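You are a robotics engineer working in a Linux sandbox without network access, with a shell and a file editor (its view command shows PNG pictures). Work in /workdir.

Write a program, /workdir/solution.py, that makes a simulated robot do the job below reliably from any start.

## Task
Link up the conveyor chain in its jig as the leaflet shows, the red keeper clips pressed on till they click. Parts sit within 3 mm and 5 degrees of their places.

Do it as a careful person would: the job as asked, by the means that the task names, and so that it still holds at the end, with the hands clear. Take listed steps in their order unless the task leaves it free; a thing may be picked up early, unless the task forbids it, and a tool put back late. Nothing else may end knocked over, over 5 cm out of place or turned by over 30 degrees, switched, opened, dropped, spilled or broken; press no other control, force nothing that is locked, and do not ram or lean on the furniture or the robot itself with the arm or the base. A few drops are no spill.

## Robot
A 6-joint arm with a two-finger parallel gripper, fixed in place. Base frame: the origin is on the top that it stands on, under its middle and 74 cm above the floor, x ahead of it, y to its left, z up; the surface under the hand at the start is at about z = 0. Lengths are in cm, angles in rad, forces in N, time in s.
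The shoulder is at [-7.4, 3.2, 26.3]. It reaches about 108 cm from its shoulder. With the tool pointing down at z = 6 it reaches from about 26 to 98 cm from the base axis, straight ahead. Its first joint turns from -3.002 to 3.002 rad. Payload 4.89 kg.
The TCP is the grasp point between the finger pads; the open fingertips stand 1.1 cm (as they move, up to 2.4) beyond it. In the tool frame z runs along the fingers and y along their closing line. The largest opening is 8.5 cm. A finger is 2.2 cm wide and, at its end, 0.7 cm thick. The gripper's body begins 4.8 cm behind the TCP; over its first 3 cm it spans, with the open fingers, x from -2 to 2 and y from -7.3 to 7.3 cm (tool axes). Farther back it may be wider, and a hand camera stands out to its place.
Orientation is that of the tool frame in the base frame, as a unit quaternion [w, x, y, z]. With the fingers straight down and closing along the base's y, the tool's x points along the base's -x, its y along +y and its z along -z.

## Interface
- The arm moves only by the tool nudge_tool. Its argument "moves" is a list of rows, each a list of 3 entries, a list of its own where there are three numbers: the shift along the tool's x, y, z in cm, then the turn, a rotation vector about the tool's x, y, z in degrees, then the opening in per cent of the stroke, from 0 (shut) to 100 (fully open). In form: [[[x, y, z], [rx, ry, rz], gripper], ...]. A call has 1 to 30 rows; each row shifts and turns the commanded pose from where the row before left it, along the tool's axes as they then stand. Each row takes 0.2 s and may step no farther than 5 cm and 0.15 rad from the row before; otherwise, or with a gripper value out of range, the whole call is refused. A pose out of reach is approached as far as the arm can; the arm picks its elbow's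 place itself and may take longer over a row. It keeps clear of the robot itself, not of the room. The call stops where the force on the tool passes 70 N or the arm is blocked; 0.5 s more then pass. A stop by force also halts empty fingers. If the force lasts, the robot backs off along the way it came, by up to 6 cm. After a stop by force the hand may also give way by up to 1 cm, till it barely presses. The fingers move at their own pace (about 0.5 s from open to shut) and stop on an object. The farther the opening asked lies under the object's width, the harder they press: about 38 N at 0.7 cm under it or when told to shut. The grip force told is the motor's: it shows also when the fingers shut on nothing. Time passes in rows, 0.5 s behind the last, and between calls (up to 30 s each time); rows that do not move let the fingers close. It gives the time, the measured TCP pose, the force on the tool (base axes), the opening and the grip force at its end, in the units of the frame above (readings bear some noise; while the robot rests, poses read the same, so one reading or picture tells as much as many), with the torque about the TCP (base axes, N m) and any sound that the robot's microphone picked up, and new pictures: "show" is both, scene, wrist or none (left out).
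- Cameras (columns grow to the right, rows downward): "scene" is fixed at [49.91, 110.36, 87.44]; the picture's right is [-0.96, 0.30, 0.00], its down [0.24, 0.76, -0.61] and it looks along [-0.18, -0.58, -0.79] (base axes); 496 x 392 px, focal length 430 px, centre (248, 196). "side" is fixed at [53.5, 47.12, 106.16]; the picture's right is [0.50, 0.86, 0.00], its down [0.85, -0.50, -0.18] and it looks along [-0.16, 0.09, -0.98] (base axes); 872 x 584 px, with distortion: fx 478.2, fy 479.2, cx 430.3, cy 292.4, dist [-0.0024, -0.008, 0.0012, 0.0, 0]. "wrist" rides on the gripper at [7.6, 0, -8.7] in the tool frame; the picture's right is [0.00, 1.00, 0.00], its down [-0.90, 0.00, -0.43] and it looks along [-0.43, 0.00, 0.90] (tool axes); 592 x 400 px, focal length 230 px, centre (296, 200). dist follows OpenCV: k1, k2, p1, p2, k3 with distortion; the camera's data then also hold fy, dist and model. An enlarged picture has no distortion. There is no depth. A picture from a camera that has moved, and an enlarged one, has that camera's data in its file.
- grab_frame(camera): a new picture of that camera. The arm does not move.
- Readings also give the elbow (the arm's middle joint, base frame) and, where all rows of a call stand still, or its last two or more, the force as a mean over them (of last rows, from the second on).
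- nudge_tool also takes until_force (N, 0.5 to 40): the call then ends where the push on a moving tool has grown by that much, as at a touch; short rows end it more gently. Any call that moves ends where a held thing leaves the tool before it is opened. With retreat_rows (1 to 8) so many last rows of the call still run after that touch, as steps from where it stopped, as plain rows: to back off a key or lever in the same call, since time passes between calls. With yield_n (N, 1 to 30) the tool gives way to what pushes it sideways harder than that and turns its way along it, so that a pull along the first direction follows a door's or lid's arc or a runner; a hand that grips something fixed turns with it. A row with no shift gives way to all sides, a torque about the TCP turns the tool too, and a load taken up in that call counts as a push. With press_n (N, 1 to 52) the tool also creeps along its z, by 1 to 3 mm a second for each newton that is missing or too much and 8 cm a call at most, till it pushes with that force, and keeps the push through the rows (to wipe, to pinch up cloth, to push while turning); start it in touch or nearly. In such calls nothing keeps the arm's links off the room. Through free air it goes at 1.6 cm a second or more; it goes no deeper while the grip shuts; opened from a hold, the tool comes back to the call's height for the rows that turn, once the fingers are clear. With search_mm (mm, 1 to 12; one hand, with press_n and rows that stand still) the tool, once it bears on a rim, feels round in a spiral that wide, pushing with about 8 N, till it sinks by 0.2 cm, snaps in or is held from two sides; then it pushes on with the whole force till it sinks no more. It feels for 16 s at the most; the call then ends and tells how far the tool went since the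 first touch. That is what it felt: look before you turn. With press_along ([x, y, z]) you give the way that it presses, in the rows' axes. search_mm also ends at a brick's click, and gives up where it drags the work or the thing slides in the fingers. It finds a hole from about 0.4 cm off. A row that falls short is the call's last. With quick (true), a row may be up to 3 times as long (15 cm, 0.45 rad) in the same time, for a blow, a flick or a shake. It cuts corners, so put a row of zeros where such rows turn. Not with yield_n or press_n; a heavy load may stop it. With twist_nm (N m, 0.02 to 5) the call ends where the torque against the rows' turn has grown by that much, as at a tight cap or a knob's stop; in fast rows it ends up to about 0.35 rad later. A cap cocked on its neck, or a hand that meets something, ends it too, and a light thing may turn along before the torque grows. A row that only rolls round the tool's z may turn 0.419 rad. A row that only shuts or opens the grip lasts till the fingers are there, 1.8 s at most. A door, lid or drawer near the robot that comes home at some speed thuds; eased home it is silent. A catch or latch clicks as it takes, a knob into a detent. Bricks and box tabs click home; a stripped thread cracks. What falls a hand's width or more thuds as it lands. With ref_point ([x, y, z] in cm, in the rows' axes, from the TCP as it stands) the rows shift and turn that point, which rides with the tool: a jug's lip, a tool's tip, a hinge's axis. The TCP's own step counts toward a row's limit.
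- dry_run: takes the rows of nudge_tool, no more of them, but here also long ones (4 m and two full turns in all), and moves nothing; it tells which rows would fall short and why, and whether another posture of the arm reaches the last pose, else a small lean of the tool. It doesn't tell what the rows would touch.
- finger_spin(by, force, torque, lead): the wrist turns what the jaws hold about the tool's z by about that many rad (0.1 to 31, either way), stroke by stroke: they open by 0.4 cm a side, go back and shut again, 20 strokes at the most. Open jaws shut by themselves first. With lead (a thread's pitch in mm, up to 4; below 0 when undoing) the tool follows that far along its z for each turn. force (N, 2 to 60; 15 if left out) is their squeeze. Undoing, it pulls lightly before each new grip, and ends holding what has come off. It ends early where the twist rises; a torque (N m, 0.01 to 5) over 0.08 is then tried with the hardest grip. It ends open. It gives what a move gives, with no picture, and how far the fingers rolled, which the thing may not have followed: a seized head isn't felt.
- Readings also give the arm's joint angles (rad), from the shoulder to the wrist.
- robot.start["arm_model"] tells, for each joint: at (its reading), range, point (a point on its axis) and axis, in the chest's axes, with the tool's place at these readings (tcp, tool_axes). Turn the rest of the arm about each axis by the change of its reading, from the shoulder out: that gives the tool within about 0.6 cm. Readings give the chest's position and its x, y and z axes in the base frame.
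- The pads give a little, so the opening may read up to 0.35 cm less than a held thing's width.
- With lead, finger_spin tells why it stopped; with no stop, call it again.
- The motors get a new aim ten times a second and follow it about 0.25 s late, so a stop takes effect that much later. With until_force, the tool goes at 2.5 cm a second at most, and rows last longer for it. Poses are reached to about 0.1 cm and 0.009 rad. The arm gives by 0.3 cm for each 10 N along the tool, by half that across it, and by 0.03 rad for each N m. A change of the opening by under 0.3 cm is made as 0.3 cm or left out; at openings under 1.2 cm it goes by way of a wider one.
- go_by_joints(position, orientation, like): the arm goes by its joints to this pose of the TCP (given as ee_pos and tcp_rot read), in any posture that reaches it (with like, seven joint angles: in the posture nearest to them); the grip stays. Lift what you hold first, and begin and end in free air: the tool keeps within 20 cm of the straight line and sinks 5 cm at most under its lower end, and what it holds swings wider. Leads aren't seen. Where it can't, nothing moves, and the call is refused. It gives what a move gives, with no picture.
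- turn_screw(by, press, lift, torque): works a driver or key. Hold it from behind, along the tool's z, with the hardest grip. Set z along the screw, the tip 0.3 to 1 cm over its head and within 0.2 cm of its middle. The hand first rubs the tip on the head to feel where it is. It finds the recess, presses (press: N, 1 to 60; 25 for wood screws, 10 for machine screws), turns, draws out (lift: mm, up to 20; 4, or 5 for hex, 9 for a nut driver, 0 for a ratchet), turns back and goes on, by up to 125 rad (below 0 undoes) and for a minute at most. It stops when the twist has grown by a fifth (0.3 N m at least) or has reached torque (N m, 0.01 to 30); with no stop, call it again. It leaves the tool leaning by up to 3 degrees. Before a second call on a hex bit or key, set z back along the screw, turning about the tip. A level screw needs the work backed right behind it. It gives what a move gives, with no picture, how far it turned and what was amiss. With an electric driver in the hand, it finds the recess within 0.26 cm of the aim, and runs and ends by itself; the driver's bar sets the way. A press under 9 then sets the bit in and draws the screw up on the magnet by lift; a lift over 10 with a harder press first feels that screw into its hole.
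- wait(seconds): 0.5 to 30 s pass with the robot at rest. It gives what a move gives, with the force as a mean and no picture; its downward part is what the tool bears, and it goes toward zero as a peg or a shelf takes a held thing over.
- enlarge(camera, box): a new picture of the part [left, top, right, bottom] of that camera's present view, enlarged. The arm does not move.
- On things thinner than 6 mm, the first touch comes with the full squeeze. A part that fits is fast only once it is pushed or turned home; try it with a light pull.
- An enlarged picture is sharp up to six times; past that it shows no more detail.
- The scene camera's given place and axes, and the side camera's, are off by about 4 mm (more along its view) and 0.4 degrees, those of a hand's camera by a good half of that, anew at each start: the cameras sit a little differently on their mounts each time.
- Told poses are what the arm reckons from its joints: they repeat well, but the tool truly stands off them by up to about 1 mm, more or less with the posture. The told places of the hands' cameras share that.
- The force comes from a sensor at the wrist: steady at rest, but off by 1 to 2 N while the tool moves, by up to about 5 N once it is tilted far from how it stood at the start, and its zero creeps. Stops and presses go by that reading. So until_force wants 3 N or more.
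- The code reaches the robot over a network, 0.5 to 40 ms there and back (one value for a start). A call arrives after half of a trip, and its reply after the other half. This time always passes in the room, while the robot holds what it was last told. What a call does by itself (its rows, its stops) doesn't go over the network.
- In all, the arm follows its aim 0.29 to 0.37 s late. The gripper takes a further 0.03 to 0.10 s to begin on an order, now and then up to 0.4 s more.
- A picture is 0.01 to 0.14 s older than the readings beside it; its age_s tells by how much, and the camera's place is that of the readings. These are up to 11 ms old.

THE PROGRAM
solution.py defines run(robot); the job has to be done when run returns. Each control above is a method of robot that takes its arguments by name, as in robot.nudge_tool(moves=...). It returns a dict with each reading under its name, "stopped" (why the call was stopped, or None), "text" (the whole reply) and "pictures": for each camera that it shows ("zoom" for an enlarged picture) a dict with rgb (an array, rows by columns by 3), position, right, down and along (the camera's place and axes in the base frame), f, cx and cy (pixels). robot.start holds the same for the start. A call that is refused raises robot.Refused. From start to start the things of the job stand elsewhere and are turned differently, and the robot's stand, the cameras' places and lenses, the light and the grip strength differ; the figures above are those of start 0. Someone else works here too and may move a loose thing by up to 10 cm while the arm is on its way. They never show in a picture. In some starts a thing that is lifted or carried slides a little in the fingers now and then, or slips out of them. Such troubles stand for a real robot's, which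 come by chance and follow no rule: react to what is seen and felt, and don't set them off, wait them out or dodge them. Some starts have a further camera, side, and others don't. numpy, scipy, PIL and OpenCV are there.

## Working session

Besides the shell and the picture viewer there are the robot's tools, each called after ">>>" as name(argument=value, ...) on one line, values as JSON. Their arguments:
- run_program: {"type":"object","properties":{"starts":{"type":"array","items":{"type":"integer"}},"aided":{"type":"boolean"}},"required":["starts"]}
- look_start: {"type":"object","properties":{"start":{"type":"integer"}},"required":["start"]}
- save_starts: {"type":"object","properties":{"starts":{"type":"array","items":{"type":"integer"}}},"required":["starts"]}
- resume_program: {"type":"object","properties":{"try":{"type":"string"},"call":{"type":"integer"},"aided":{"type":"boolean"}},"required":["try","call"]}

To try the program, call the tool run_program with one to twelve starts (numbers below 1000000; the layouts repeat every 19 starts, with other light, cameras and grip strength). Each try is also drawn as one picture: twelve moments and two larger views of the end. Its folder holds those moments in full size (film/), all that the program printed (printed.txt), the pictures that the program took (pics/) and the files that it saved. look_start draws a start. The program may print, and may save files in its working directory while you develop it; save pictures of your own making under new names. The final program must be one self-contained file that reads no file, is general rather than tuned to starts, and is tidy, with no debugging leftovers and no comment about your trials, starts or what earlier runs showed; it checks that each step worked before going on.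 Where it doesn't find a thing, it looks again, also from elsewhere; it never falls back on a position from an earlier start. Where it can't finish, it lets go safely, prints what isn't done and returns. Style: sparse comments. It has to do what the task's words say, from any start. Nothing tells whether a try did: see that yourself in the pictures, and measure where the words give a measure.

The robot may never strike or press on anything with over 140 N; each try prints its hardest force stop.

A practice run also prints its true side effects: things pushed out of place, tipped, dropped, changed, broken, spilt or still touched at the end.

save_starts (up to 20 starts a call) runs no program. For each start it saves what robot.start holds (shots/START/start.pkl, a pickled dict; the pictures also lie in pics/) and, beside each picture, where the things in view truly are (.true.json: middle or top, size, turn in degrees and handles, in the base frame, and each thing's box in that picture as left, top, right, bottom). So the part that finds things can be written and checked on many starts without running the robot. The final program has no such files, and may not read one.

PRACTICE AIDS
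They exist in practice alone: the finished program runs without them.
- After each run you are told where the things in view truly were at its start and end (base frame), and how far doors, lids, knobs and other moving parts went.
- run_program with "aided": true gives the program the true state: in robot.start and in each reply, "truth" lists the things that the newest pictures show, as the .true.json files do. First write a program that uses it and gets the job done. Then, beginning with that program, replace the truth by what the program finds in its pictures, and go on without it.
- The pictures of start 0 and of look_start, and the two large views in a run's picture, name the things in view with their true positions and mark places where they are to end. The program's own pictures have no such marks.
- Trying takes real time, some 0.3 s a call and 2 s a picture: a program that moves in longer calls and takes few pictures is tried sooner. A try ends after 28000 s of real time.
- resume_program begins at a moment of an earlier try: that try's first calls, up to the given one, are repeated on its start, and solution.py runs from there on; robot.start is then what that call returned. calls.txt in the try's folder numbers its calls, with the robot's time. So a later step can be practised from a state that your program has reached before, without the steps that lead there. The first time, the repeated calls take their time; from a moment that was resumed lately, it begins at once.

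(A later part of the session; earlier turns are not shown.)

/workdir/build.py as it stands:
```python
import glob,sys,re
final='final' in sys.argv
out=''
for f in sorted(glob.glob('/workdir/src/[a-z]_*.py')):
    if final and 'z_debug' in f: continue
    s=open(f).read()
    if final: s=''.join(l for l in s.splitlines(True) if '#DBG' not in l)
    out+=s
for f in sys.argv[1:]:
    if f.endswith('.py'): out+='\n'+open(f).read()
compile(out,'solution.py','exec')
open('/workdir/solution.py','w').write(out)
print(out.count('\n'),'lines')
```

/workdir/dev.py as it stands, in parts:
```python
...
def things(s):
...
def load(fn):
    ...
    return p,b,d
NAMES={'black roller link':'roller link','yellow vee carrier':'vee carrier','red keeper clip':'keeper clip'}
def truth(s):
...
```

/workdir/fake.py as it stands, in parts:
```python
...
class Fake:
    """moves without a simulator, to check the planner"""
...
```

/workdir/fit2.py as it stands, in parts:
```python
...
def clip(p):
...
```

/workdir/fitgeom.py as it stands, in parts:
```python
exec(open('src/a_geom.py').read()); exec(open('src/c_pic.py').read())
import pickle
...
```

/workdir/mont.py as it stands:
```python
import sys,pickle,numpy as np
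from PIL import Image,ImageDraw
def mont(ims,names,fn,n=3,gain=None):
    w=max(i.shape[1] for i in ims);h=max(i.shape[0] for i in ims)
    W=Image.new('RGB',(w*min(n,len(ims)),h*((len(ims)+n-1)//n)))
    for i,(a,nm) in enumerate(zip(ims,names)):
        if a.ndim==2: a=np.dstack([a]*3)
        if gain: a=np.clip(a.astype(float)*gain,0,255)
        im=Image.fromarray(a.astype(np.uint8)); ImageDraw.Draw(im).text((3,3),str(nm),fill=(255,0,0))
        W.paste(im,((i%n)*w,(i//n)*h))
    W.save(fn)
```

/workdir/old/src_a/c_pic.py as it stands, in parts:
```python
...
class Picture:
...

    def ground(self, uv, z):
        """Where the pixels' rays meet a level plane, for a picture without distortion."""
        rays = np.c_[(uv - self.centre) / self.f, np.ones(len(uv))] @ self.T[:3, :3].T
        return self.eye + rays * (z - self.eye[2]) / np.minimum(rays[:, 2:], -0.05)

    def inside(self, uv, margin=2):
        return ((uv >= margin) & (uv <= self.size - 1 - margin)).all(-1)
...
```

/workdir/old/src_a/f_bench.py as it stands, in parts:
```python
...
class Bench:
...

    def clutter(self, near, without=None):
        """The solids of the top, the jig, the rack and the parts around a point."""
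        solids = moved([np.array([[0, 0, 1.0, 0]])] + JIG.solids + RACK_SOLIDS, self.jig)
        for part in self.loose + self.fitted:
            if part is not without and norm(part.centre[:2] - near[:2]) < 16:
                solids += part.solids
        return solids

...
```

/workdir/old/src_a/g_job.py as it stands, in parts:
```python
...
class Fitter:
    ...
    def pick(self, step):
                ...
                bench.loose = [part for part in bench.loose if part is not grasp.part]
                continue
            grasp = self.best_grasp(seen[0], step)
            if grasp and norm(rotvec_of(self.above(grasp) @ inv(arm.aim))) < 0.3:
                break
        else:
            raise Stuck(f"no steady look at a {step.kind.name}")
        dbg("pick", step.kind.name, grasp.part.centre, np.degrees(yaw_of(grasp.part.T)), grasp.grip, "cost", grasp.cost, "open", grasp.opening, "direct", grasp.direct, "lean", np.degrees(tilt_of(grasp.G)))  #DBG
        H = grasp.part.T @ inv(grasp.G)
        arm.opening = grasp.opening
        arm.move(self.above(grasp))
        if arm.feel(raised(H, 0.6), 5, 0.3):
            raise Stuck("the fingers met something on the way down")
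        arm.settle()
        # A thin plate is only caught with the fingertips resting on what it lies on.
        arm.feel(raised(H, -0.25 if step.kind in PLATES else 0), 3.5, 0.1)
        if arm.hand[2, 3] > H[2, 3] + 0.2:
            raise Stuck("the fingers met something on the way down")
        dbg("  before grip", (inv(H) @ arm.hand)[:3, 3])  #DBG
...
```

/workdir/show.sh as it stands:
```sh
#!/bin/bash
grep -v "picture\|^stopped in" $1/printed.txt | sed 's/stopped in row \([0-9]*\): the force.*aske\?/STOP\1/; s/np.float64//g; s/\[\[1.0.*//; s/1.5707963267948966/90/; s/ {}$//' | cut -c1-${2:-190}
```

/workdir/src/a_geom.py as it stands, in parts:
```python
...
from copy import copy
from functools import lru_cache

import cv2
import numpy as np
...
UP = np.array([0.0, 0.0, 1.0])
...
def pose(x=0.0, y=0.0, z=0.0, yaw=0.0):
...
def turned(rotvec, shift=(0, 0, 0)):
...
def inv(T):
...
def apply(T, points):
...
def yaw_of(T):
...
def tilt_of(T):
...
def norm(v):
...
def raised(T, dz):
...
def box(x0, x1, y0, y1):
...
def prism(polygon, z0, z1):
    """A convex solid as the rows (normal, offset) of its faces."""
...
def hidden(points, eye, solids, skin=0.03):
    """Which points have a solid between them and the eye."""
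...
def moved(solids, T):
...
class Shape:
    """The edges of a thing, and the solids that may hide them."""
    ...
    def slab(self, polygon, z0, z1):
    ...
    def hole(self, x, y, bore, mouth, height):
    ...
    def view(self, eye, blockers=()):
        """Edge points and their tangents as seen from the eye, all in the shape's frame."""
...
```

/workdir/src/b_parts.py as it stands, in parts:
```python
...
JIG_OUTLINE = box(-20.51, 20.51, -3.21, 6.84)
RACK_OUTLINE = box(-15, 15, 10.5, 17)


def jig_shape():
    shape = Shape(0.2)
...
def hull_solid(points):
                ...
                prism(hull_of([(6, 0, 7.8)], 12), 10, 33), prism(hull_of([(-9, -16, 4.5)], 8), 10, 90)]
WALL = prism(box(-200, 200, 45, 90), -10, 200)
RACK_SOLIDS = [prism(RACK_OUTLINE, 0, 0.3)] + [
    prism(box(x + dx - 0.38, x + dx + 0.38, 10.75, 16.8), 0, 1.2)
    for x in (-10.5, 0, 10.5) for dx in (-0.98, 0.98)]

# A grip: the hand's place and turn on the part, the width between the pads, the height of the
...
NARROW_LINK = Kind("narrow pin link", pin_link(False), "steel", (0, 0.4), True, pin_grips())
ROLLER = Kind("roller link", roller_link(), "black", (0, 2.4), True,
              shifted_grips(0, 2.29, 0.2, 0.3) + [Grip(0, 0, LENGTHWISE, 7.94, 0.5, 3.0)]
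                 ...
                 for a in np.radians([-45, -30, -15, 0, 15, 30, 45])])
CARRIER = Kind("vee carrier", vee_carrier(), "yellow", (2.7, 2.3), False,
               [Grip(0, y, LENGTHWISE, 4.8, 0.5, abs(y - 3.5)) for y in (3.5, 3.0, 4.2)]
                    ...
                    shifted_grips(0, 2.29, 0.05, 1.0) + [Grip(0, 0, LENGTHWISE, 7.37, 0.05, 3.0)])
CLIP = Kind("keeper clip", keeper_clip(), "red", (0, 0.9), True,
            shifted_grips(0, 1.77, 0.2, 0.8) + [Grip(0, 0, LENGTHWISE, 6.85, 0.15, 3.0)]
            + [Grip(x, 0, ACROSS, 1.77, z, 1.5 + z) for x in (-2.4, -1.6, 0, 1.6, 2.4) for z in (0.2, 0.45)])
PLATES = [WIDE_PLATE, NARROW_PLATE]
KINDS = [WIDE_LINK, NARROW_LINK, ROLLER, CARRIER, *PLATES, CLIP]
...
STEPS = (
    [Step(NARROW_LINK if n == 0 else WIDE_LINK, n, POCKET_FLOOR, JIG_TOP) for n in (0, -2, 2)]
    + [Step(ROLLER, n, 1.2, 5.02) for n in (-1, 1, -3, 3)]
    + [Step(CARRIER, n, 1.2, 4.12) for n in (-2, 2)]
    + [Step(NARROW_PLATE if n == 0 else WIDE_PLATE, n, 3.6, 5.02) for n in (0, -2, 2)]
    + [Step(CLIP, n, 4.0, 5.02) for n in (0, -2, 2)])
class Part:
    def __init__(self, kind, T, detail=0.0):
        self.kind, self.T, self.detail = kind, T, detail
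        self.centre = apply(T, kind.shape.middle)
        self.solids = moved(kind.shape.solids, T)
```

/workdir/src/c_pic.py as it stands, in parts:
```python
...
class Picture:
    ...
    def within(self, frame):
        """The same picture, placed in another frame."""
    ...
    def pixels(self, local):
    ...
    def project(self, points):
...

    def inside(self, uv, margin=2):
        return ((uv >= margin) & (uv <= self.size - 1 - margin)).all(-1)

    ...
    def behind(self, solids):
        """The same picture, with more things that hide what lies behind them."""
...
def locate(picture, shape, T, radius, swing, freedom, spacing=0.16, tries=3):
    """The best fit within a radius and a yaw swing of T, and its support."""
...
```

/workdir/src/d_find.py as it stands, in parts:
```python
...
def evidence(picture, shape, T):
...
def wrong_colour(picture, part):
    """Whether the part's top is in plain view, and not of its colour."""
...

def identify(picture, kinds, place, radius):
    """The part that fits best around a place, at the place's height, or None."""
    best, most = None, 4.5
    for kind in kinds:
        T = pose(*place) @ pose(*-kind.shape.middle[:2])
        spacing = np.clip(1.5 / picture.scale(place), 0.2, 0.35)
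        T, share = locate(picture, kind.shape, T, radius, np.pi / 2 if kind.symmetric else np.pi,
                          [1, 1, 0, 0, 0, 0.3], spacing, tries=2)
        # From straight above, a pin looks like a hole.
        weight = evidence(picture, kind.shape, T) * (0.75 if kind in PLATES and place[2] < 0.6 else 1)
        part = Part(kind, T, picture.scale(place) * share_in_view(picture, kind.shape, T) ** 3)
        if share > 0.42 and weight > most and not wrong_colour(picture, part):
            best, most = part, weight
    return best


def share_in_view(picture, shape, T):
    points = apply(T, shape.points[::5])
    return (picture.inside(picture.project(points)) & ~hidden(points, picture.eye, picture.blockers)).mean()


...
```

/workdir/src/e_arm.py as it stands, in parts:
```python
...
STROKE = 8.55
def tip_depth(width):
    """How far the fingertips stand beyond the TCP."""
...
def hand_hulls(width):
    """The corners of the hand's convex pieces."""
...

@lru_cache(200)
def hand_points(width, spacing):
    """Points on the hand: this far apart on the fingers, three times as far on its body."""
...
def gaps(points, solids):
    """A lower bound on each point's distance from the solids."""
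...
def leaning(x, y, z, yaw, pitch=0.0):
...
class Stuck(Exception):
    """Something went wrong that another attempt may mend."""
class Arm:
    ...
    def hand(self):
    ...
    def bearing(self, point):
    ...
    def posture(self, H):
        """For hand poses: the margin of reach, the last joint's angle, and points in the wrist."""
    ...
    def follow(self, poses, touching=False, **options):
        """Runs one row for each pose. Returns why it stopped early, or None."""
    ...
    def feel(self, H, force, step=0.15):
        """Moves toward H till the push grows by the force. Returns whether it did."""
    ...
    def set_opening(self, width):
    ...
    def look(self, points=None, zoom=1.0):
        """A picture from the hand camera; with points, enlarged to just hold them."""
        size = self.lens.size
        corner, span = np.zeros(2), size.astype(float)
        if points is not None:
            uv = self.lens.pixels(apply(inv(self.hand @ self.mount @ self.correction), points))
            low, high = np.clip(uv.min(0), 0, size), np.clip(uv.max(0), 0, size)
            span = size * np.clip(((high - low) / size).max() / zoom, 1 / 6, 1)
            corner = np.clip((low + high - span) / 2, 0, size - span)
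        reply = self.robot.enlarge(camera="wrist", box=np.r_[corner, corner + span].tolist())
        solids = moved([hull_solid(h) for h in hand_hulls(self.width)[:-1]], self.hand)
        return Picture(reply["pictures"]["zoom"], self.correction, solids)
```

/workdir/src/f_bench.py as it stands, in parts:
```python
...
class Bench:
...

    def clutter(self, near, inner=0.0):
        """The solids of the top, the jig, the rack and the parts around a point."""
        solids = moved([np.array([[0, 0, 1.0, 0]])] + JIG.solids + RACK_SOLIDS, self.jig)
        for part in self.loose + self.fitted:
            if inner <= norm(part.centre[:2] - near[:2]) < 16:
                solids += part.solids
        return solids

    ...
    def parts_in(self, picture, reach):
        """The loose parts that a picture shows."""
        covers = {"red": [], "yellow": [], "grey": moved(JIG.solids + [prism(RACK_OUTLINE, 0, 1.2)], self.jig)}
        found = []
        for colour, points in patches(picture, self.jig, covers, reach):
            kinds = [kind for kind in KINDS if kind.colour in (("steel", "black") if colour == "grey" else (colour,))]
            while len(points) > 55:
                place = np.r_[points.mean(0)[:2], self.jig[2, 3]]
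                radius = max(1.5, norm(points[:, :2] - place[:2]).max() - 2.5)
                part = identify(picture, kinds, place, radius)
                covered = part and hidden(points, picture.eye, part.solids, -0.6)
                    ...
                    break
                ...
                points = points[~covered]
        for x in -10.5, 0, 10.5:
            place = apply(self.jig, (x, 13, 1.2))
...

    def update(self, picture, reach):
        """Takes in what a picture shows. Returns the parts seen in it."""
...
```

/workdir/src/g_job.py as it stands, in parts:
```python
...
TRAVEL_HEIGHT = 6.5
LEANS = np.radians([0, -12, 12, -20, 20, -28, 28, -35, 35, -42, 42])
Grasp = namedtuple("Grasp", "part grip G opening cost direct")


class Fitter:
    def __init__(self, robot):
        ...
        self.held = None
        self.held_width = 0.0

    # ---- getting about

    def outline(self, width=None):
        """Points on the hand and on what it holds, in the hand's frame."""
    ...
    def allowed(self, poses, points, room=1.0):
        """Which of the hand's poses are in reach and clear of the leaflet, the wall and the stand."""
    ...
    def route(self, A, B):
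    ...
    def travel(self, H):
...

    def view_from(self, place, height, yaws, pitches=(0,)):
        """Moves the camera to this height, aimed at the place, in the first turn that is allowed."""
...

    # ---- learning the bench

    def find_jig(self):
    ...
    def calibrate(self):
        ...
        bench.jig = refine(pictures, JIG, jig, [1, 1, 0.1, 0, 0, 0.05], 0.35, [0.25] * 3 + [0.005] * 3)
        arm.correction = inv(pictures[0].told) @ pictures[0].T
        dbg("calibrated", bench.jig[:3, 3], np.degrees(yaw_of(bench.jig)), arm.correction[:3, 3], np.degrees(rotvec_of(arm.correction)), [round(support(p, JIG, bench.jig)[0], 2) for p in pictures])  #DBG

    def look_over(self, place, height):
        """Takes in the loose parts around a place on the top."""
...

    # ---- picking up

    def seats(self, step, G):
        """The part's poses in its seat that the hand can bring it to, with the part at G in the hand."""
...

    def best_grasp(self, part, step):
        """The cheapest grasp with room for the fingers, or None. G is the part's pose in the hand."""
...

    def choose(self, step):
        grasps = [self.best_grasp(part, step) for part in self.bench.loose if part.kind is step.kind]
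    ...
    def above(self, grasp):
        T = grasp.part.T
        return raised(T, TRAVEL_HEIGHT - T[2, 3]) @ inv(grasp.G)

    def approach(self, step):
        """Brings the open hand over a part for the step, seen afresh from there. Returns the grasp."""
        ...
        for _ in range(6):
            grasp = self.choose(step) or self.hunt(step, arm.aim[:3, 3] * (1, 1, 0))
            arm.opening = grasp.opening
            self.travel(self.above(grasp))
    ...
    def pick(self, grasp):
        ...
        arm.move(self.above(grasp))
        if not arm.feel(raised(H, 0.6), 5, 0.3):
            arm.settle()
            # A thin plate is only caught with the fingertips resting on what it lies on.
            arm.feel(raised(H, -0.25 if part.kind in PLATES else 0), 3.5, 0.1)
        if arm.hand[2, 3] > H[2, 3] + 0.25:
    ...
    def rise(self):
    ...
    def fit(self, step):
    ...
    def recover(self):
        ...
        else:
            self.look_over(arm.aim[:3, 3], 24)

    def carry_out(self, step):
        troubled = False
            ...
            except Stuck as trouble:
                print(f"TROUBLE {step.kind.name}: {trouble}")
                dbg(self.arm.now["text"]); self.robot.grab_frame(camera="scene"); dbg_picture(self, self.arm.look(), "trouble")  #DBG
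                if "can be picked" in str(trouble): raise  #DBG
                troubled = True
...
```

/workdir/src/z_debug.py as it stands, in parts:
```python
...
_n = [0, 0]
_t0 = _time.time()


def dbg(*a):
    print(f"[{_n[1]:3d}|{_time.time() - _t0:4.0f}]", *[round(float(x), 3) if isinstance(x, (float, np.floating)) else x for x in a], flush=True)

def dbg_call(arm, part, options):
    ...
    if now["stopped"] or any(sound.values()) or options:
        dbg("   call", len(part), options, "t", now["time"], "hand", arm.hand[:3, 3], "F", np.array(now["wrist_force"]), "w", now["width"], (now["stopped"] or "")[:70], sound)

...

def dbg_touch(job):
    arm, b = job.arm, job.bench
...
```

View /workdir/tmp/a.png

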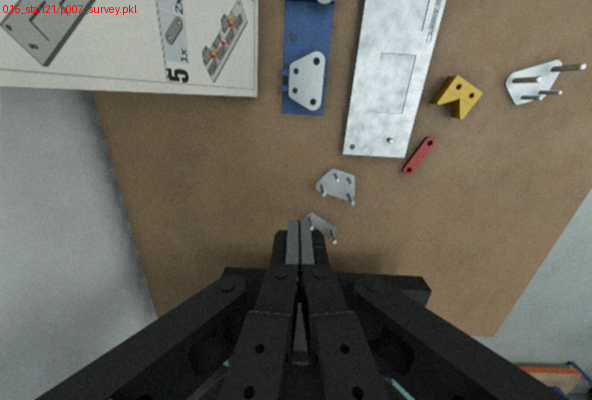

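```bash
cd /workdir && cat > t19.py <<'EOF'
exec(open('fake.py').read())
P=[];R=[]
for s in range(19):
    r=Fake(s); j=Fitter(r); j.find_jig()
    c=np.array([t[1] for t in truth(s)]); q=apply(inv(j.bench.jig),c); P.append(q); R+=list(norm(c[:,:2]))
    print(s,j.bench.jig[:2,3].round(1),round(np.degrees(yaw_of(j.bench.jig))),list(r.start['pictures']),end=' | ')
P=np.vstack(P); print(); print(P.min(0),P.max(0),min(R),max(R),j.arm.axis)
EOF
python t19.py; cat shots/2/pics/000_scene.true.json | head -c 900
```

```text
0 [22.4 55.1] 90 ['scene', 'wrist', 'side'] | 1 [ 58.3 -19.4] -45 ['scene', 'wrist', 'side'] | 2 [ 54.8 -12.7] 0 ['scene', 'wrist', 'side'] | 3 [51.4 26.5] 45 ['scene', 'wrist', 'side'] | 4 [ 57.9 -19.3] -45 ['scene', 'wrist', 'side'] | 5 [22.4 55.1] 90 ['scene', 'wrist', 'side'] | 6 [ 55.3 -12.3] 0 ['scene', 'wrist', 'side'] | 7 [22.7 55. ] 90 ['scene', 'wrist', 'side'] | 8 [ 58.5 -20.1] -45 ['scene', 'wrist', 'side'] | 9 [ 57.9 -19.8] -45 ['scene', 'wrist', 'side'] | 10 [19.8 58.6] 45 ['scene', 'wrist', 'side'] | 11 [ 54.7 -27.3] -180 ['scene', 'wrist', 'side'] | 12 [ 54.8 -12.2] 0 ['scene', 'wrist', 'side'] | 13 [ 54.4 -17.1] 0 ['scene', 'wrist', 'side'] | 14 [ 58.8 -19.3] -45 ['scene', 'wrist', 'side'] | 15 [ 54.4 -17.4] 0 ['scene', 'wrist', 'side'] | 16 [ 55.2 -27.4] 180 ['scene', 'wrist', 'side'] | 17 [12.6 54.7] 90 ['scene', 'wrist', 'side'] | 18 [ 27.  -55.2] -90 ['scene', 'wrist', 'side'] | 
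[-34.253 -30.522   0.5  ] [41.214 27.69   2.1  ] 20.929644048573785 103.07948389471107 [ 6.   0.  26.3]
{"time_s": 0.0, "things": [{"name": "wide pin link", "centre": [46.1, -31.8, 2.1], "size": [7.4, 4.7, 4.2], "yaw": 110.0, "tilt": 0, "foot_top_z": [0.0, 4.2], "box": [163, 203, 188, 229]}, {"name": "wide side plate", "centre": [44.5, 1.0, 1.4], "size": [7.4, 4.7, 0.4], "yaw": 0.0, "tilt": 0, "foot_top_z": [1.2, 1.6], "box": [256, 162, 278, 177]}, {"name": "narrow pin link", "centre": [20.6, -3.7, 2.1], "size": [7.4, 2.3, 4.2], "yaw": 60.0, "tilt": 0, "foot_top_z": [0.0, 4.2], "box": [202, 129, 224, 143]}, {"name": "narrow side plate", "centre": [56.5, -0.5, 1.4], "size": [7.4, 2.3, 0.4], "yaw": -1.0, "tilt": 14, "foot_top_z": [0.3, 2.5], "box": [280, 182, 299, 201]}, {"name": "wide pin link", "centre": [29.0, -5.8, 2.1], "size": [7.4, 4.7, 4.2], "yaw": -106.0, "tilt": 0, "foot_top_z": [0.0, 4.2], "box": [209, 140, 231, 160]}, {"name": "wide side plate", "centre": [65.5, 1.0, 1.4], "size"
```

```bash
cd /workdir && cat > t20.py <<'EOF'
exec(open('dev.py').read())
for s in range(19):
    print(s,[(t['name'][:8],t['tilt'],t['foot_top_z']) for t in things(s) if t['name']!='leaflet' and (t['tilt'] or t['foot_top_z'][0] not in (0.0,1.2) or ('plate' in t['name'])!=(t['foot_top_z'][0]>1))],len(things(s)))
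EOF
python t20.py
```

```text
0 [] 16
1 [] 15
2 [('narrow s', 14, [0.3, 2.5])] 16
3 [] 16
4 [] 15
5 [] 16
6 [('narrow s', 14, [0.3, 2.5])] 15
7 [] 16
8 [('narrow s', 14, [0.3, 2.5])] 16
9 [('narrow s', 14, [0.3, 2.4]), ('wide sid', 14, [0.3, 2.5])] 15
10 [] 15
11 [] 16
12 [] 16
13 [] 15
14 [] 15
15 [] 16
16 [] 15
17 [] 16
18 [] 15
```

```bash
cd /workdir && python - <<'EOF'
def sub(fn,a,b):
    s=open(fn).read(); assert a in s,(fn,a); open(fn,'w').write(s.replace(a,b,1))
def between(fn,a,b,new):
    s=open(fn).read(); i=s.index(a); j=s.index(b,i) if b else len(s); open(fn,'w').write(s[:i]+new+s[j:])
B,C,D,E,F,G,Z=['src/'+n+'.py' for n in 'b_parts c_pic d_find e_arm f_bench g_job z_debug'.split()]

sub(B,'''WALL = prism''','''WALL = prism''')
sub(B,'''RACK_SOLIDS = [prism(RACK_OUTLINE, 0, 0.3)] + [
    prism(box(x + dx - 0.38, x + dx + 0.38, 10.75, 16.8), 0, 1.2)
    for x in (-10.5, 0, 10.5) for dx in (-0.98, 0.98)]
''','''

def rack_shape():
    shape = Shape(0.2)
    shape.slab(RACK_OUTLINE, 0, 0.3)
    for x in RACK_SLOTS:
        for side in -1, 1:
            shape.slab(box(x + side * 0.6, x + side * RAIL_EDGE, 10.75, 16.8), 0.3, 1.2)
    return shape


RACK = rack_shape()
''')
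sub(B,'''RACK_OUTLINE = box(-15, 15, 10.5, 17)
''','''RACK_OUTLINE = box(-15, 15, 10.5, 17)
RACK_SLOTS = (-10.5, 0, 10.5)
RAIL_EDGE = 1.36
''')
sub(B,'''        self.solids = moved(kind.shape.solids, T)''','''        self.solids = moved(kind.shape.solids, T)
        self.foot = apply(T, kind.shape.corners)[:, 2].min()''')

sub(C,'''    def inside(self, uv''','''    def ground(self, uv, z):
        """Where the pixels' rays meet a level plane, for a picture without distortion."""
        rays = np.c_[(uv - self.centre) / self.f, np.ones(len(uv))] @ self.T[:3, :3].T
        return self.eye + rays * (z - self.eye[2]) / np.minimum(rays[:, 2:], -0.05)

    def inside(self, uv''')

between(D,'def identify','def share_in_view','''def identify(picture, kinds, plane, radius):
    """The part that fits best on a plane around its origin, or None, and the evidence for it."""
    best, most = None, 4.5
    scale = picture.scale(plane[:3, 3])
    on_plane = picture.within(plane)
    for kind in kinds:
        T, share = locate(on_plane, kind.shape, pose(*-kind.shape.middle[:2]), radius,
                          np.pi / 2 if kind.symmetric else np.pi, [1, 1, 0, 0, 0, 0.3],
                          np.clip(1.5 / scale, 0.2, 0.35), tries=2)
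        # From straight above, a pin looks like a hole.
        weight = evidence(on_plane, kind.shape, T) * (0.75 if kind in PLATES and plane[2, 3] < 0.6 else 1)
        part = Part(kind, plane @ T, scale * share_in_view(on_plane, kind.shape, T) ** 3)
        if share > 0.42 and weight > most and not wrong_colour(picture, part):
            best, most = part, weight
    return best, most


''')

sub(F,'JIG.solids + RACK_SOLIDS','JIG.solids + RACK.solids')
sub(F,'''                part = identify(picture, kinds, place, radius)''','''                part, _ = identify(picture, kinds, pose(*place), radius)''')
between(F,'        for x in -10.5, 0, 10.5:','    def update(','''        for x in RACK_SLOTS:
            slot = self.jig @ pose(x, 13, 1.2)
            if picture.inside(picture.project(slot[:3, 3]), 10) and norm(slot[:2, 3] - picture.eye[:2]) < reach:
                found += self.plate_on_rails(picture, slot)
        return found

    def plate_on_rails(self, picture, slot):
        """A plate lies level on its two rails, or tipped over one of them if its middle is beyond it."""
        part, weight = identify(picture, PLATES, slot, 2.5)
        off = apply(inv(slot), part.centre)[0] if part else 0.0
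        if part and abs(off) < 0.7:
            return [part]
        fits = [(part, weight * (abs(off) < RAIL_EDGE + 0.1))]
        for side in [np.sign(off)] if part else [-1, 1]:
            edge = slot @ turned([0, side * np.radians(13.5), 0], (side * RAIL_EDGE, 0, 0))
            part, weight = identify(picture, PLATES, edge, 2.0)
            if part and side * apply(inv(edge), part.centre)[0] > -0.25:
                fits.append((part, weight))
        return [part for part, _ in [max(fits, key=lambda fit: fit[1] * bool(fit[0]))] if part]

    def missing(self, kind):
        return (sum(step.kind is kind for step in STEPS)
                > sum(part.kind is kind for part in self.loose + self.fitted))

''')

sub(E,'''        solids = moved([hull_solid(h) for h in hand_hulls(self.width)[:-1]], self.hand)
        return Picture(reply["pictures"]["zoom"], self.correction, solids)''','''        return Picture(reply["pictures"]["zoom"], self.correction, moved(hand_solids(self.width), self.hand))''')
sub(E,'''@lru_cache(200)
def hand_points''','''def hand_solids(width):
    """What may stand in the hand camera's view."""
    return [hull_solid(corners) for corners in hand_hulls(width)[:-1]]


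@lru_cache(200)
def hand_points''')

between(G,'    def view_from','    # ---- learning','''    def camera_over(self, place, height, yaw, pitch=0.0):
        """The hand's pose that puts the camera this high over a place, with the place in plain view."""
        H = leaning(0, 0, 0, yaw, pitch)
        ray = H[:3, :3] @ (0.2, 0, -1)
        H[:3, 3] = place + ray * height / ray[2] - (H @ self.arm.mount)[:3, 3]
        return H

    def go_to_any(self, poses):
        """Travels to the first of the poses that can be reached. Returns whether there was one."""
        for H in poses:
            if self.allowed([H], self.outline(), 2.0)[0] and self.route(self.arm.aim, H):
                self.travel(H)
                return True
        return False

    def view_from(self, place, height, yaws, pitches=(0,)):
        return self.go_to_any(self.camera_over(place, height, yaw, pitch) for pitch in pitches for yaw in yaws)

''')
between(G,'    def look_over','    # ---- picking up','''    def explore(self, near, spread, height):
        """Takes in and yields pictures that between them cover the top, first of all near a place."""
        arm, bench = self.arm, self.bench
        fixtures, fingers = bench.fixtures(), hand_solids(arm.width)
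        cells = apply(bench.jig, [(x, y, 0) for x in range(-48, 52, 3) for y in range(-42, 34, 3)])
        reach = norm(cells[:, :2] - arm.axis[:2])
        cells = cells[(reach > 12) & (reach < 104) & (gaps(cells, fixtures) > 0)]
        views = np.array([self.camera_over(place, height, yaw) for place in [near, *cells[::11]]
                          for yaw in np.radians(np.arange(0, 360, 60))])
        views = views[self.allowed(views, self.outline(), 2.0)]

        def covered(H):
            camera = H @ arm.mount
            eye = camera[:3, 3]
            return (arm.lens.inside(arm.lens.pixels(apply(inv(camera), cells)), 1000 / height)
                    & (norm(cells[:, :2] - eye[:2]) < 0.95 * height) & ~hidden(cells, eye, fixtures)
                    & ~hidden(cells, eye, moved(fingers, H), -30 / height))

        covers = np.array([covered(H) for H in views])
        worth = np.exp(-norm(cells - near) / spread)
        while (useful := covers @ np.sign(worth) > 3).any():
            way = norm(views[:, :3, 3] - arm.aim[:3, 3])
            i = np.argmax(useful * (covers @ worth) / (200 + way))
            if self.go_to_any([views[i]]):
                worth[covers[i]] = 0
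                picture = arm.look()
                dbg_picture(self, picture, "survey")  #DBG
                bench.update(picture, 1.1 * height)
                yield picture
            covers[i] = False

    def survey(self):
        for _ in islice(self.explore(apply(self.bench.jig, (3, -4, 0)), 30, 38), 10):
            if not any(map(self.bench.missing, KINDS)):
                break
        dbg("survey", len(self.bench.loose), [(p.kind.name, p.centre[:2].round(1).tolist()) for p in self.bench.loose])  #DBG

    def close_views(self, place):
        """Pictures of a place from up to three sides."""
        pictures = []
        around = place + np.c_[box(-7, 7, -7, 7), np.zeros(4)]
        for turn in 0, 2.1, -2.1:
            yaws = self.arm.bearing(place) + turn + np.array([0, 0.35, -0.35, 0.7, -0.7])
            if self.view_from(place, 21, yaws, (0.15, 0, -0.2)):
                pictures.append(self.arm.look(around))
                dbg_picture(self, pictures[-1], "close", place=place)  #DBG
        return pictures

    def hunt(self, kind):
        """Looks for one more part of the kind, first where one was last seen."""
        bench = self.bench
        for part in bench.loose:
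            part.detail = 0.0
        for picture in self.explore(self.last_place, 10, 26):
            if not bench.missing(kind):
                return

''')
sub('src/a_geom.py','from functools import lru_cache\n','from functools import lru_cache\nfrom itertools import islice\n')
sub(G,'''        self.held_width = 0.0
''','''        self.held_width = 0.0
        self.last_place = None
''')
between(G,'    def best_grasp','    def choose','''    def hand_poses(self, part, grip):
        """The fingertips' poses in the part's frame for a grip, each with its cost."""
        for yaw in grip.yaw, grip.yaw + np.pi:
            if tilt_of(part.T) < 0.5:
                for lean in LEANS:
                    yield leaning(grip.x, grip.y, grip.height + 1.1 * abs(np.sin(lean)), yaw, lean), 3 * abs(lean)
            if part.foot > 0.2 and part.kind not in PLATES or tilt_of(part.T) > 0.3:
                for lean in np.radians(np.arange(-180, 180, 15)):
                    middle = leaning(grip.x, grip.y, part.kind.shape.middle[2], yaw, lean)
                    for depth in 0.9, 0.5, 0.2, 0, -0.5:
                        if tilt_of(part.T @ middle) < MOST_LEAN and -depth < middle[2, 3] - 0.15:
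                            yield middle @ pose(z=-depth), 2 + 3 * abs(lean) - depth

    def best_grasp(self, part, step):
        """The cheapest grasp with room for the fingers, or None. G is the part's pose in the hand."""
        options, roll = [], self.arm.posture(self.arm.aim)[1]
        for grip in part.kind.grips:
            for tips, cost in self.hand_poses(part, grip):
                G = inv(tips @ pose(z=tip_depth(grip.width)))
                turn = abs(self.arm.posture(part.T @ inv(G))[1] - roll)
                direct = grip.cost < 1 and not cost and bool(self.seats(step, G))
                options.append(Grasp(part, grip, G, 0, grip.cost + cost + 0.05 * turn + 2 * (not direct), direct))
        clutter = self.bench.clutter(part.centre, part)
        best = None
        for option in sorted(options, key=lambda o: o.cost):
            if best and best.cost < option.cost:
                break
            H, width = part.T @ inv(option.G), option.grip.width
            if (not self.allowed([H, self.above(option)], hand_points(round(width + 1, 1), 1.2), 0.5).all()
                    or gaps(apply(H, hand_points(round(width + 0.2, 1), 0.35)), part.solids).min() < -0.02):
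                continue
            for spare, cost in [(0.7, 0)] if part.kind in PLATES else [(1.6, 0), (1.0, 0.2), (0.6, 0.6)]:
                opening = min(width + spare, STROKE)
                points = apply(H, hand_points(round(opening, 1), 0.35))
                points = points[points[:, 2] < part.centre[2] + 6]
                gap = min(gaps(points, part.solids).min() + 0.1,
                          *(gaps(points + d * way_out(H), clutter).min() for d in (0.25, 1.75)))
                cost += option.cost + 20 * max(0.28 - gap, 0)
                if gap > 0.05 and not (best and best.cost <= cost):
                    best = option._replace(opening=opening, cost=cost)
        return best

''')
sub(G,'''        T = grasp.part.T
        return raised(T, TRAVEL_HEIGHT - T[2, 3]) @ inv(grasp.G)
''','''        H = grasp.part.T @ inv(grasp.G)
        return backed(H, max(TRAVEL_HEIGHT - grasp.part.foot, 4.0) / way_out(H)[2])
''')
sub(G,'''Grasp = namedtuple''','''MOST_LEAN = 0.8
Grasp = namedtuple''')
sub(G,'''class Fitter:''','''def way_out(H):
    """The steepest way up that runs between the pads."""
    way = UP - H[2, 1] * H[:3, 1]
    return way / norm(way)


def backed(H, distance):
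    return pose(*distance * way_out(H)) @ H


class Fitter:''')
sub(F,'def clutter(self, near, inner=0.0):','def clutter(self, near, without=None):')
sub(F,'''            if inner <= norm(part.centre[:2] - near[:2]) < 16:''','''            if norm(part.centre - near) < 16 and not (without and norm(part.centre - without.centre) < 0.3):''')
sub(G,'''            grasp = self.choose(step) or self.hunt(step, arm.aim[:3, 3] * (1, 1, 0))
''','''            if bench.missing(step.kind):
                self.hunt(step.kind)
            grasp = self.choose(step)
            if not grasp:
                raise Stuck(f"no {step.kind.name} found that can be picked up")
            self.last_place = grasp.part.centre
''')
sub(G,'arm.feel(raised(H, 0.6), 5, 0.3)','arm.feel(backed(H, 0.6), 5, 0.3)')
sub(G,'arm.feel(raised(H, -0.25 if part','arm.feel(backed(H, -0.25 if part')
sub(G,'''        else:
            self.look_over(arm.aim[:3, 3], 24)
''','''        else:
            self.last_place = arm.aim[:3, 3] * (1, 1, 0)
''')
sub(G,'''        arm.correction = inv(pictures[0].told) @ pictures[0].T
''','''        arm.correction = inv(pictures[0].told) @ pictures[0].T
        self.last_place = bench.jig[:3, 3]
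''')
sub(G,'''                print(f"TROUBLE {step.kind.name}: {trouble}")
                dbg(self.arm.now["text"]); self.robot.grab_frame(camera="scene"); dbg_picture(self, self.arm.look(), "trouble")  #DBG
''','''                print(f"{step.kind.name}: {trouble}"[:90])
                dbg("TROUBLE", step.kind.name, trouble, "hand", self.arm.hand[:3, 3], "jig", apply(inv(self.bench.jig), self.arm.hand[:3, 3]))  #DBG
''')
sub(Z,'''for x in a], flush=True)''','''for x in a], flush=True, file=_log)''')
sub(Z,'''_t0 = _time.time()
''','''_t0 = _time.time()
_log = open("log.txt", "w")
''')
sub(Z,'(now["stopped"] or "")[:70]','(now["stopped"] or "")[:(200 if "70 N" in (now["stopped"] or "") else 60)]')
s=open(Z).read(); open(Z,'w').write(s[:s.index('def dbg_touch')].rstrip()+'\n')
EOF
sed -i 's#\$1/printed.txt#$1/log.txt#' show.sh
python build.py && cat > t21.py <<'EOF'
exec(open('fake.py').read())
def dbg_picture(*a,**k): pass
def dbg_call(*a,**k): pass
for s in range(19):
    r=Fake(s); j=Fitter(r); j.find_jig(); j.arm.set_opening(0); t=time.time()
    tr=truth(s); c=np.array([x[1] for x in tr]); first=np.full(len(c),-1); n=[0]
    def look(*a):
        cam=j.arm.hand@j.arm.mount; ok=np.ones(len(c),bool)
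        for d in (0,0,0),(3,0,0),(-3,0,0),(0,3,0),(0,-3,0):
            q=c+d; ok&=j.arm.lens.inside(j.arm.lens.pixels(apply(inv(cam),q)))&~hidden(q,cam[:3,3],moved(hand_solids(0),j.arm.hand))&(abs(q[:,:2]-cam[:2,3]).max(1)<42)
        n[0]+=1; first[(first<0)&ok]=n[0]
    j.arm.look=look; j.bench.update=lambda *a:0
    for _ in j.explore(apply(j.bench.jig,(3,-4,0)),30,38): pass
    print(s,n,first,r.rows,round(time.time()-t,1))
EOF
python t21.py
```

```text
1503 lines
0 [10] [1 1 1 3 1 3 1 1 2 1 1 1 1 1 1] 211 1.1
1 [8] [3 1 1 2 3 2 1 2 1 2 3 2 1 2 2] 175 0.7
2 [7] [2 1 5 1 1 4 1 1 3 3 1 3 1 1 1] 141 0.7
3 [9] [1 1 1 4 1 1 1 1 3 1 2 1 1 1 1] 242 1.0
4 [8] [3 1 3 1 1 2 1 1 1 2 3 2 1 3 1] 161 0.7
5 [7] [1 1 1 1 1 3 1 1 3 1 1 1 1 2 1] 169 0.6
6 [10] [3 1 3 1 3 5 2 2 2 2 1 2 4 2 1] 248 0.7
7 [7] [2 1 1 1 1 1 2 1 1 1 1 1 1 1 2] 177 0.6
8 [9] [1 3 1 3 5 1 2 2 2 1 3 1 1 1 1] 189 0.7
9 [10] [3 3 1 3 3 3 2 1 1 1 3 1 1 1 1] 249 0.7
10 [8] [1 1 1 1 1 3 1 1 1 1 1 3 1 1 3] 169 0.6
11 [10] [1 2 3 2 3 1 1 1 2 1 2 1 1 1 1] 209 0.7
12 [8] [2 1 2 1 1 3 1 1 1 2 1 1 1 1 1] 164 0.7
13 [7] [ 1  1  3  1  1  1  2  2  2  2  3  2 -1  1  1] 173 0.6
14 [9] [1 3 1 3 3 1 2 1 1 5 3 5 1 2 1] 212 0.6
15 [9] [1 3 1 4 3 1 2 2 2 1 1 1 1 1 1] 181 0.6
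16 [9] [1 1 1 1 1 3 3 1 1 3 1 3 1 1 2] 173 0.6
17 [7] [1 1 1 3 1 3 5 1 1 1 1 1 2 1 1] 182 0.5
18 [11] [1 3 2 3 2 3 1 1 1 1 1 5 1 1 1] 233 0.6
```

```bash
cd /workdir && sed -i 's/np.sign(worth) > 3/np.sign(worth) > 1/' src/g_job.py && cat > t22.py <<'EOF'
exec(open('fake.py').read())
for s in 21,25,27,28,24,26:
  tr=[t for t in things(s%19) if 'plate' in t['name']]
  print(s,[(t['name'][:4],t['centre'],t['tilt']) for t in tr])
  fs=sorted(glob.glob(f'runs/015_start{s}/p*survey.pkl'))[:6]+[f for f in sorted(glob.glob(f'runs/015_start{s}/p*pick.pkl')) if len(pickle.load(open(f,'rb'))['fitted']) in (9,10,11)]
  for f in fs:
    p,b,d=load(f); p=p.behind(b.fixtures()); out=[]
    for x in RACK_SLOTS:
        slot=b.jig@pose(x,13,1.2)
        if p.inside(p.project(slot[:3,3]),10) and norm(slot[:2,3]-p.eye[:2])<(42 if 'survey' in f else 16):
            for q in b.plate_on_rails(p,slot):
                t=min(tr,key=lambda t:norm(q.centre-t['centre']))
                e=norm(q.centre-t['centre']); bad=e>.35 or abs(np.degrees(tilt_of(q.T))-t['tilt'])>3 or t['name']!=q.kind.name
                out.append(f"{'BAD ' if bad else ''}{q.kind.name[:4]} e{e:.2f} t{np.degrees(tilt_of(q.T)):.0f} d{q.detail:.0f}")
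    if out: print('   ',f[-14:-4],out)
EOF
python t22.py
```

```text
21 [('wide', [44.5, 1.0, 1.4], 0), ('narr', [56.5, -0.5, 1.4], 14), ('wide', [65.5, 1.0, 1.4], 0)]
    007_survey ['wide e0.14 t0 d7']
    008_survey ['wide e0.17 t0 d5', 'narr e0.32 t14 d6']
    009_survey ['wide e0.12 t0 d7']
    012_survey ['wide e0.14 t0 d7', 'narr e0.17 t14 d6', 'wide e0.19 t0 d6']
25 [('wide', [44.5, 1.0, 1.4], 0), ('narr', [53.5, 1.6, 1.4], 14), ('wide', [65.5, 1.0, 1.4], 0)]
    007_survey ['wide e0.04 t0 d7']
    008_survey ['wide e0.06 t0 d5', 'narr e0.08 t14 d6']
    009_survey ['wide e0.04 t0 d7']
    012_survey ['wide e0.05 t0 d7', 'narr e0.09 t14 d7', 'wide e0.05 t0 d6']
    /p044_pick ['wide e0.06 t0 d12', 'narr e0.10 t14 d12']
    /p047_pick ['wide e0.05 t0 d13']
    /p050_pick ['wide e0.05 t0 d13']
27 [('wide', [60.5, -2.5, 1.4], 0), ('narr', [67.1, -8.5, 1.4], 14), ('wide', [75.3, -17.3, 1.4], 0)]
    007_survey ['wide e0.06 t0 d6', 'narr e0.15 t14 d6', 'wide e0.12 t0 d5']
    008_survey ['wide e0.16 t0 d1']
    009_survey ['wide e0.06 t0 d7', 'narr e0.11 t14 d6', 'wide e0.07 t0 d6']
    010_survey ['wide e0.10 t0 d3']
    011_survey ['wide e0.10 t0 d3']
    012_survey ['wide e0.06 t0 d7', 'narr e0.12 t14 d6', 'wide e0.12 t0 d6']
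    /p051_pick ['wide e0.06 t0 d10', 'narr e0.17 t14 d13']
    /p054_pick ['wide e0.11 t0 d13']
    /p057_pick ['wide e0.19 t0 d13']
28 [('wide', [60.5, -2.5, 1.4], 0), ('narr', [66.4, -9.2, 1.4], 14), ('wide', [73.9, -16.6, 1.4], 14)]
    007_survey ['wide e0.15 t0 d6', 'narr e0.17 t14 d5', 'wide e0.16 t14 d5']
    008_survey ['wide e0.13 t0 d2']
    009_survey ['wide e0.19 t0 d7', 'narr e0.23 t14 d6', 'wide e0.15 t14 d6']
    010_survey ['wide e0.15 t14 d2']
    011_survey ['wide e0.04 t14 d2']
    012_survey ['wide e0.07 t0 d7', 'narr e0.09 t14 d6', 'wide e0.07 t14 d6']
    /p063_pick ['narr e0.14 t14 d12']
    /p066_pick ['wide e0.10 t0 d13']
    /p069_pick ['wide e0.05 t14 d13']
24 [('wide', [8.1, 44.2, 1.4], 0), ('narr', [10.2, 55.0, 1.4], 0), ('wide', [9.0, 65.5, 1.4], 0)]
    007_survey ['wide e0.12 t0 d7', 'narr e0.20 t0 d8']
    008_survey ['wide e0.17 t0 d6', 'narr e0.25 t0 d7']
    009_survey ['wide e0.27 t0 d7']
    012_survey ['wide e0.06 t0 d7', 'narr e0.13 t0 d6', 'wide e0.17 t0 d6']
    /p050_pick ['wide e0.10 t0 d4', 'narr e0.17 t0 d12']
    /p053_pick ['wide e0.11 t0 d12']
    /p056_pick ['wide e0.19 t0 d12']
26 [('wide', [8.9, 44.6, 1.4], 0), ('narr', [10.5, 54.7, 1.4], 0), ('wide', [8.5, 65.5, 1.4], 0)]
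    007_survey ['wide e0.21 t0 d8', 'narr e0.26 t0 d8']
    008_survey ['wide e0.18 t0 d8', 'narr e0.20 t0 d7']
    009_survey ['wide e0.24 t0 d7']
    012_survey ['wide e0.18 t0 d7', 'narr e0.19 t0 d6', 'wide e0.27 t0 d6']
    /p054_pick ['wide e0.16 t0 d6', 'narr e0.21 t0 d13']
    /p057_pick ['wide e0.20 t0 d13']
    /p060_pick ['wide e0.26 t0 d13']
```

```bash
cd /workdir && cat > exp3.py <<'EOF'
def _work(self):
    arm = self.arm
    self.find_jig(); arm.set_opening(0); self.calibrate(); self.survey()
    b = self.bench
    rng = np.random.default_rng()
    stage = int(rng.choice([1, 2, 2, 3, 4, 6, 7, 8, 9, 9, 10, 11, 12]))
    for step in STEPS[:stage]:
        dbg("=====", step.kind.name, step.pitches)
        self.carry_out(step)
    later = STEPS[stage:]
    chosen = [later[0]]
    for colours_ in ("steel",), ("black",), ("yellow",), ("red",), ("red",):
        c = [s for s in later if s.kind.colour in colours_ and s not in chosen and (s.kind.colour != later[0].kind.colour or s.kind is CLIP)]
        if c: chosen.append(c[0])
    chosen = chosen[:3]
    names = {'black roller link': 'roller link', 'yellow vee carrier': 'vee carrier', 'red keeper clip': 'keeper clip'}
    for step, x in zip(chosen, rng.permutation([-11, 0, 11])):
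        b.missing = lambda kind: False
        grasp = self.approach(step); self.pick(grasp)
        target = apply(b.jig, (x + rng.uniform(-2, 2), rng.uniform(-4, 4), 0))
        for _ in range(50):
            T = pose(*target[:2], 6.8, rng.uniform(0, 6.28)) @ turned(np.r_[rng.normal(0, .15, 2), 0]) @ pose(*-step.kind.shape.middle[:2])
            H = T @ inv(self.held.T)
            if self.go_to_any([H]): break
        arm.set_opening(self.held_width + 1.5); self.held = None
        arm.follow([arm.aim] * 3)
        self.rise()
        update = b.update; b.update = lambda *a: None
        list(islice(self.explore(target, 10, 26), 2))
        b.update = update
        truth = self.robot.grab_frame(camera="scene")["truth"] + self.robot.grab_frame(camera="side")["truth"] if "side" in self.robot.start["pictures"] else []
        truth = truth + self.robot.grab_frame(camera="wrist")["truth"]
        known = [p.centre for p in b.fitted + b.loose]
        c = [t for t in truth if names.get(t["name"], t["name"]) == step.kind.name and min(norm(np.array(known) - t["centre"])) > 0.8]
        if not c: dbg("DROP no truth", step.kind.name); continue
        t = min(c, key=lambda t: norm(np.array(t["centre"]) - target))
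        self.close_views(np.array(t["centre"]) + rng.normal(0, 1, 3) * (1, 1, .5))
        dbg("DROP", step.kind.name, "stage", stage, "last picture", _n[0], "jig", apply(inv(b.jig), t["centre"]).round(1), {k: t[k] for k in ("centre", "yaw", "tilt", "foot_top_z")})
        _pickle.dump(dict(t, kind=KINDS.index(step.kind), last=_n[0]), open(f"drop{_n[0]:03d}.pkl", "wb"))
Fitter.work = _work
EOF
python build.py exp3.py
```

```text
1544 lines
```

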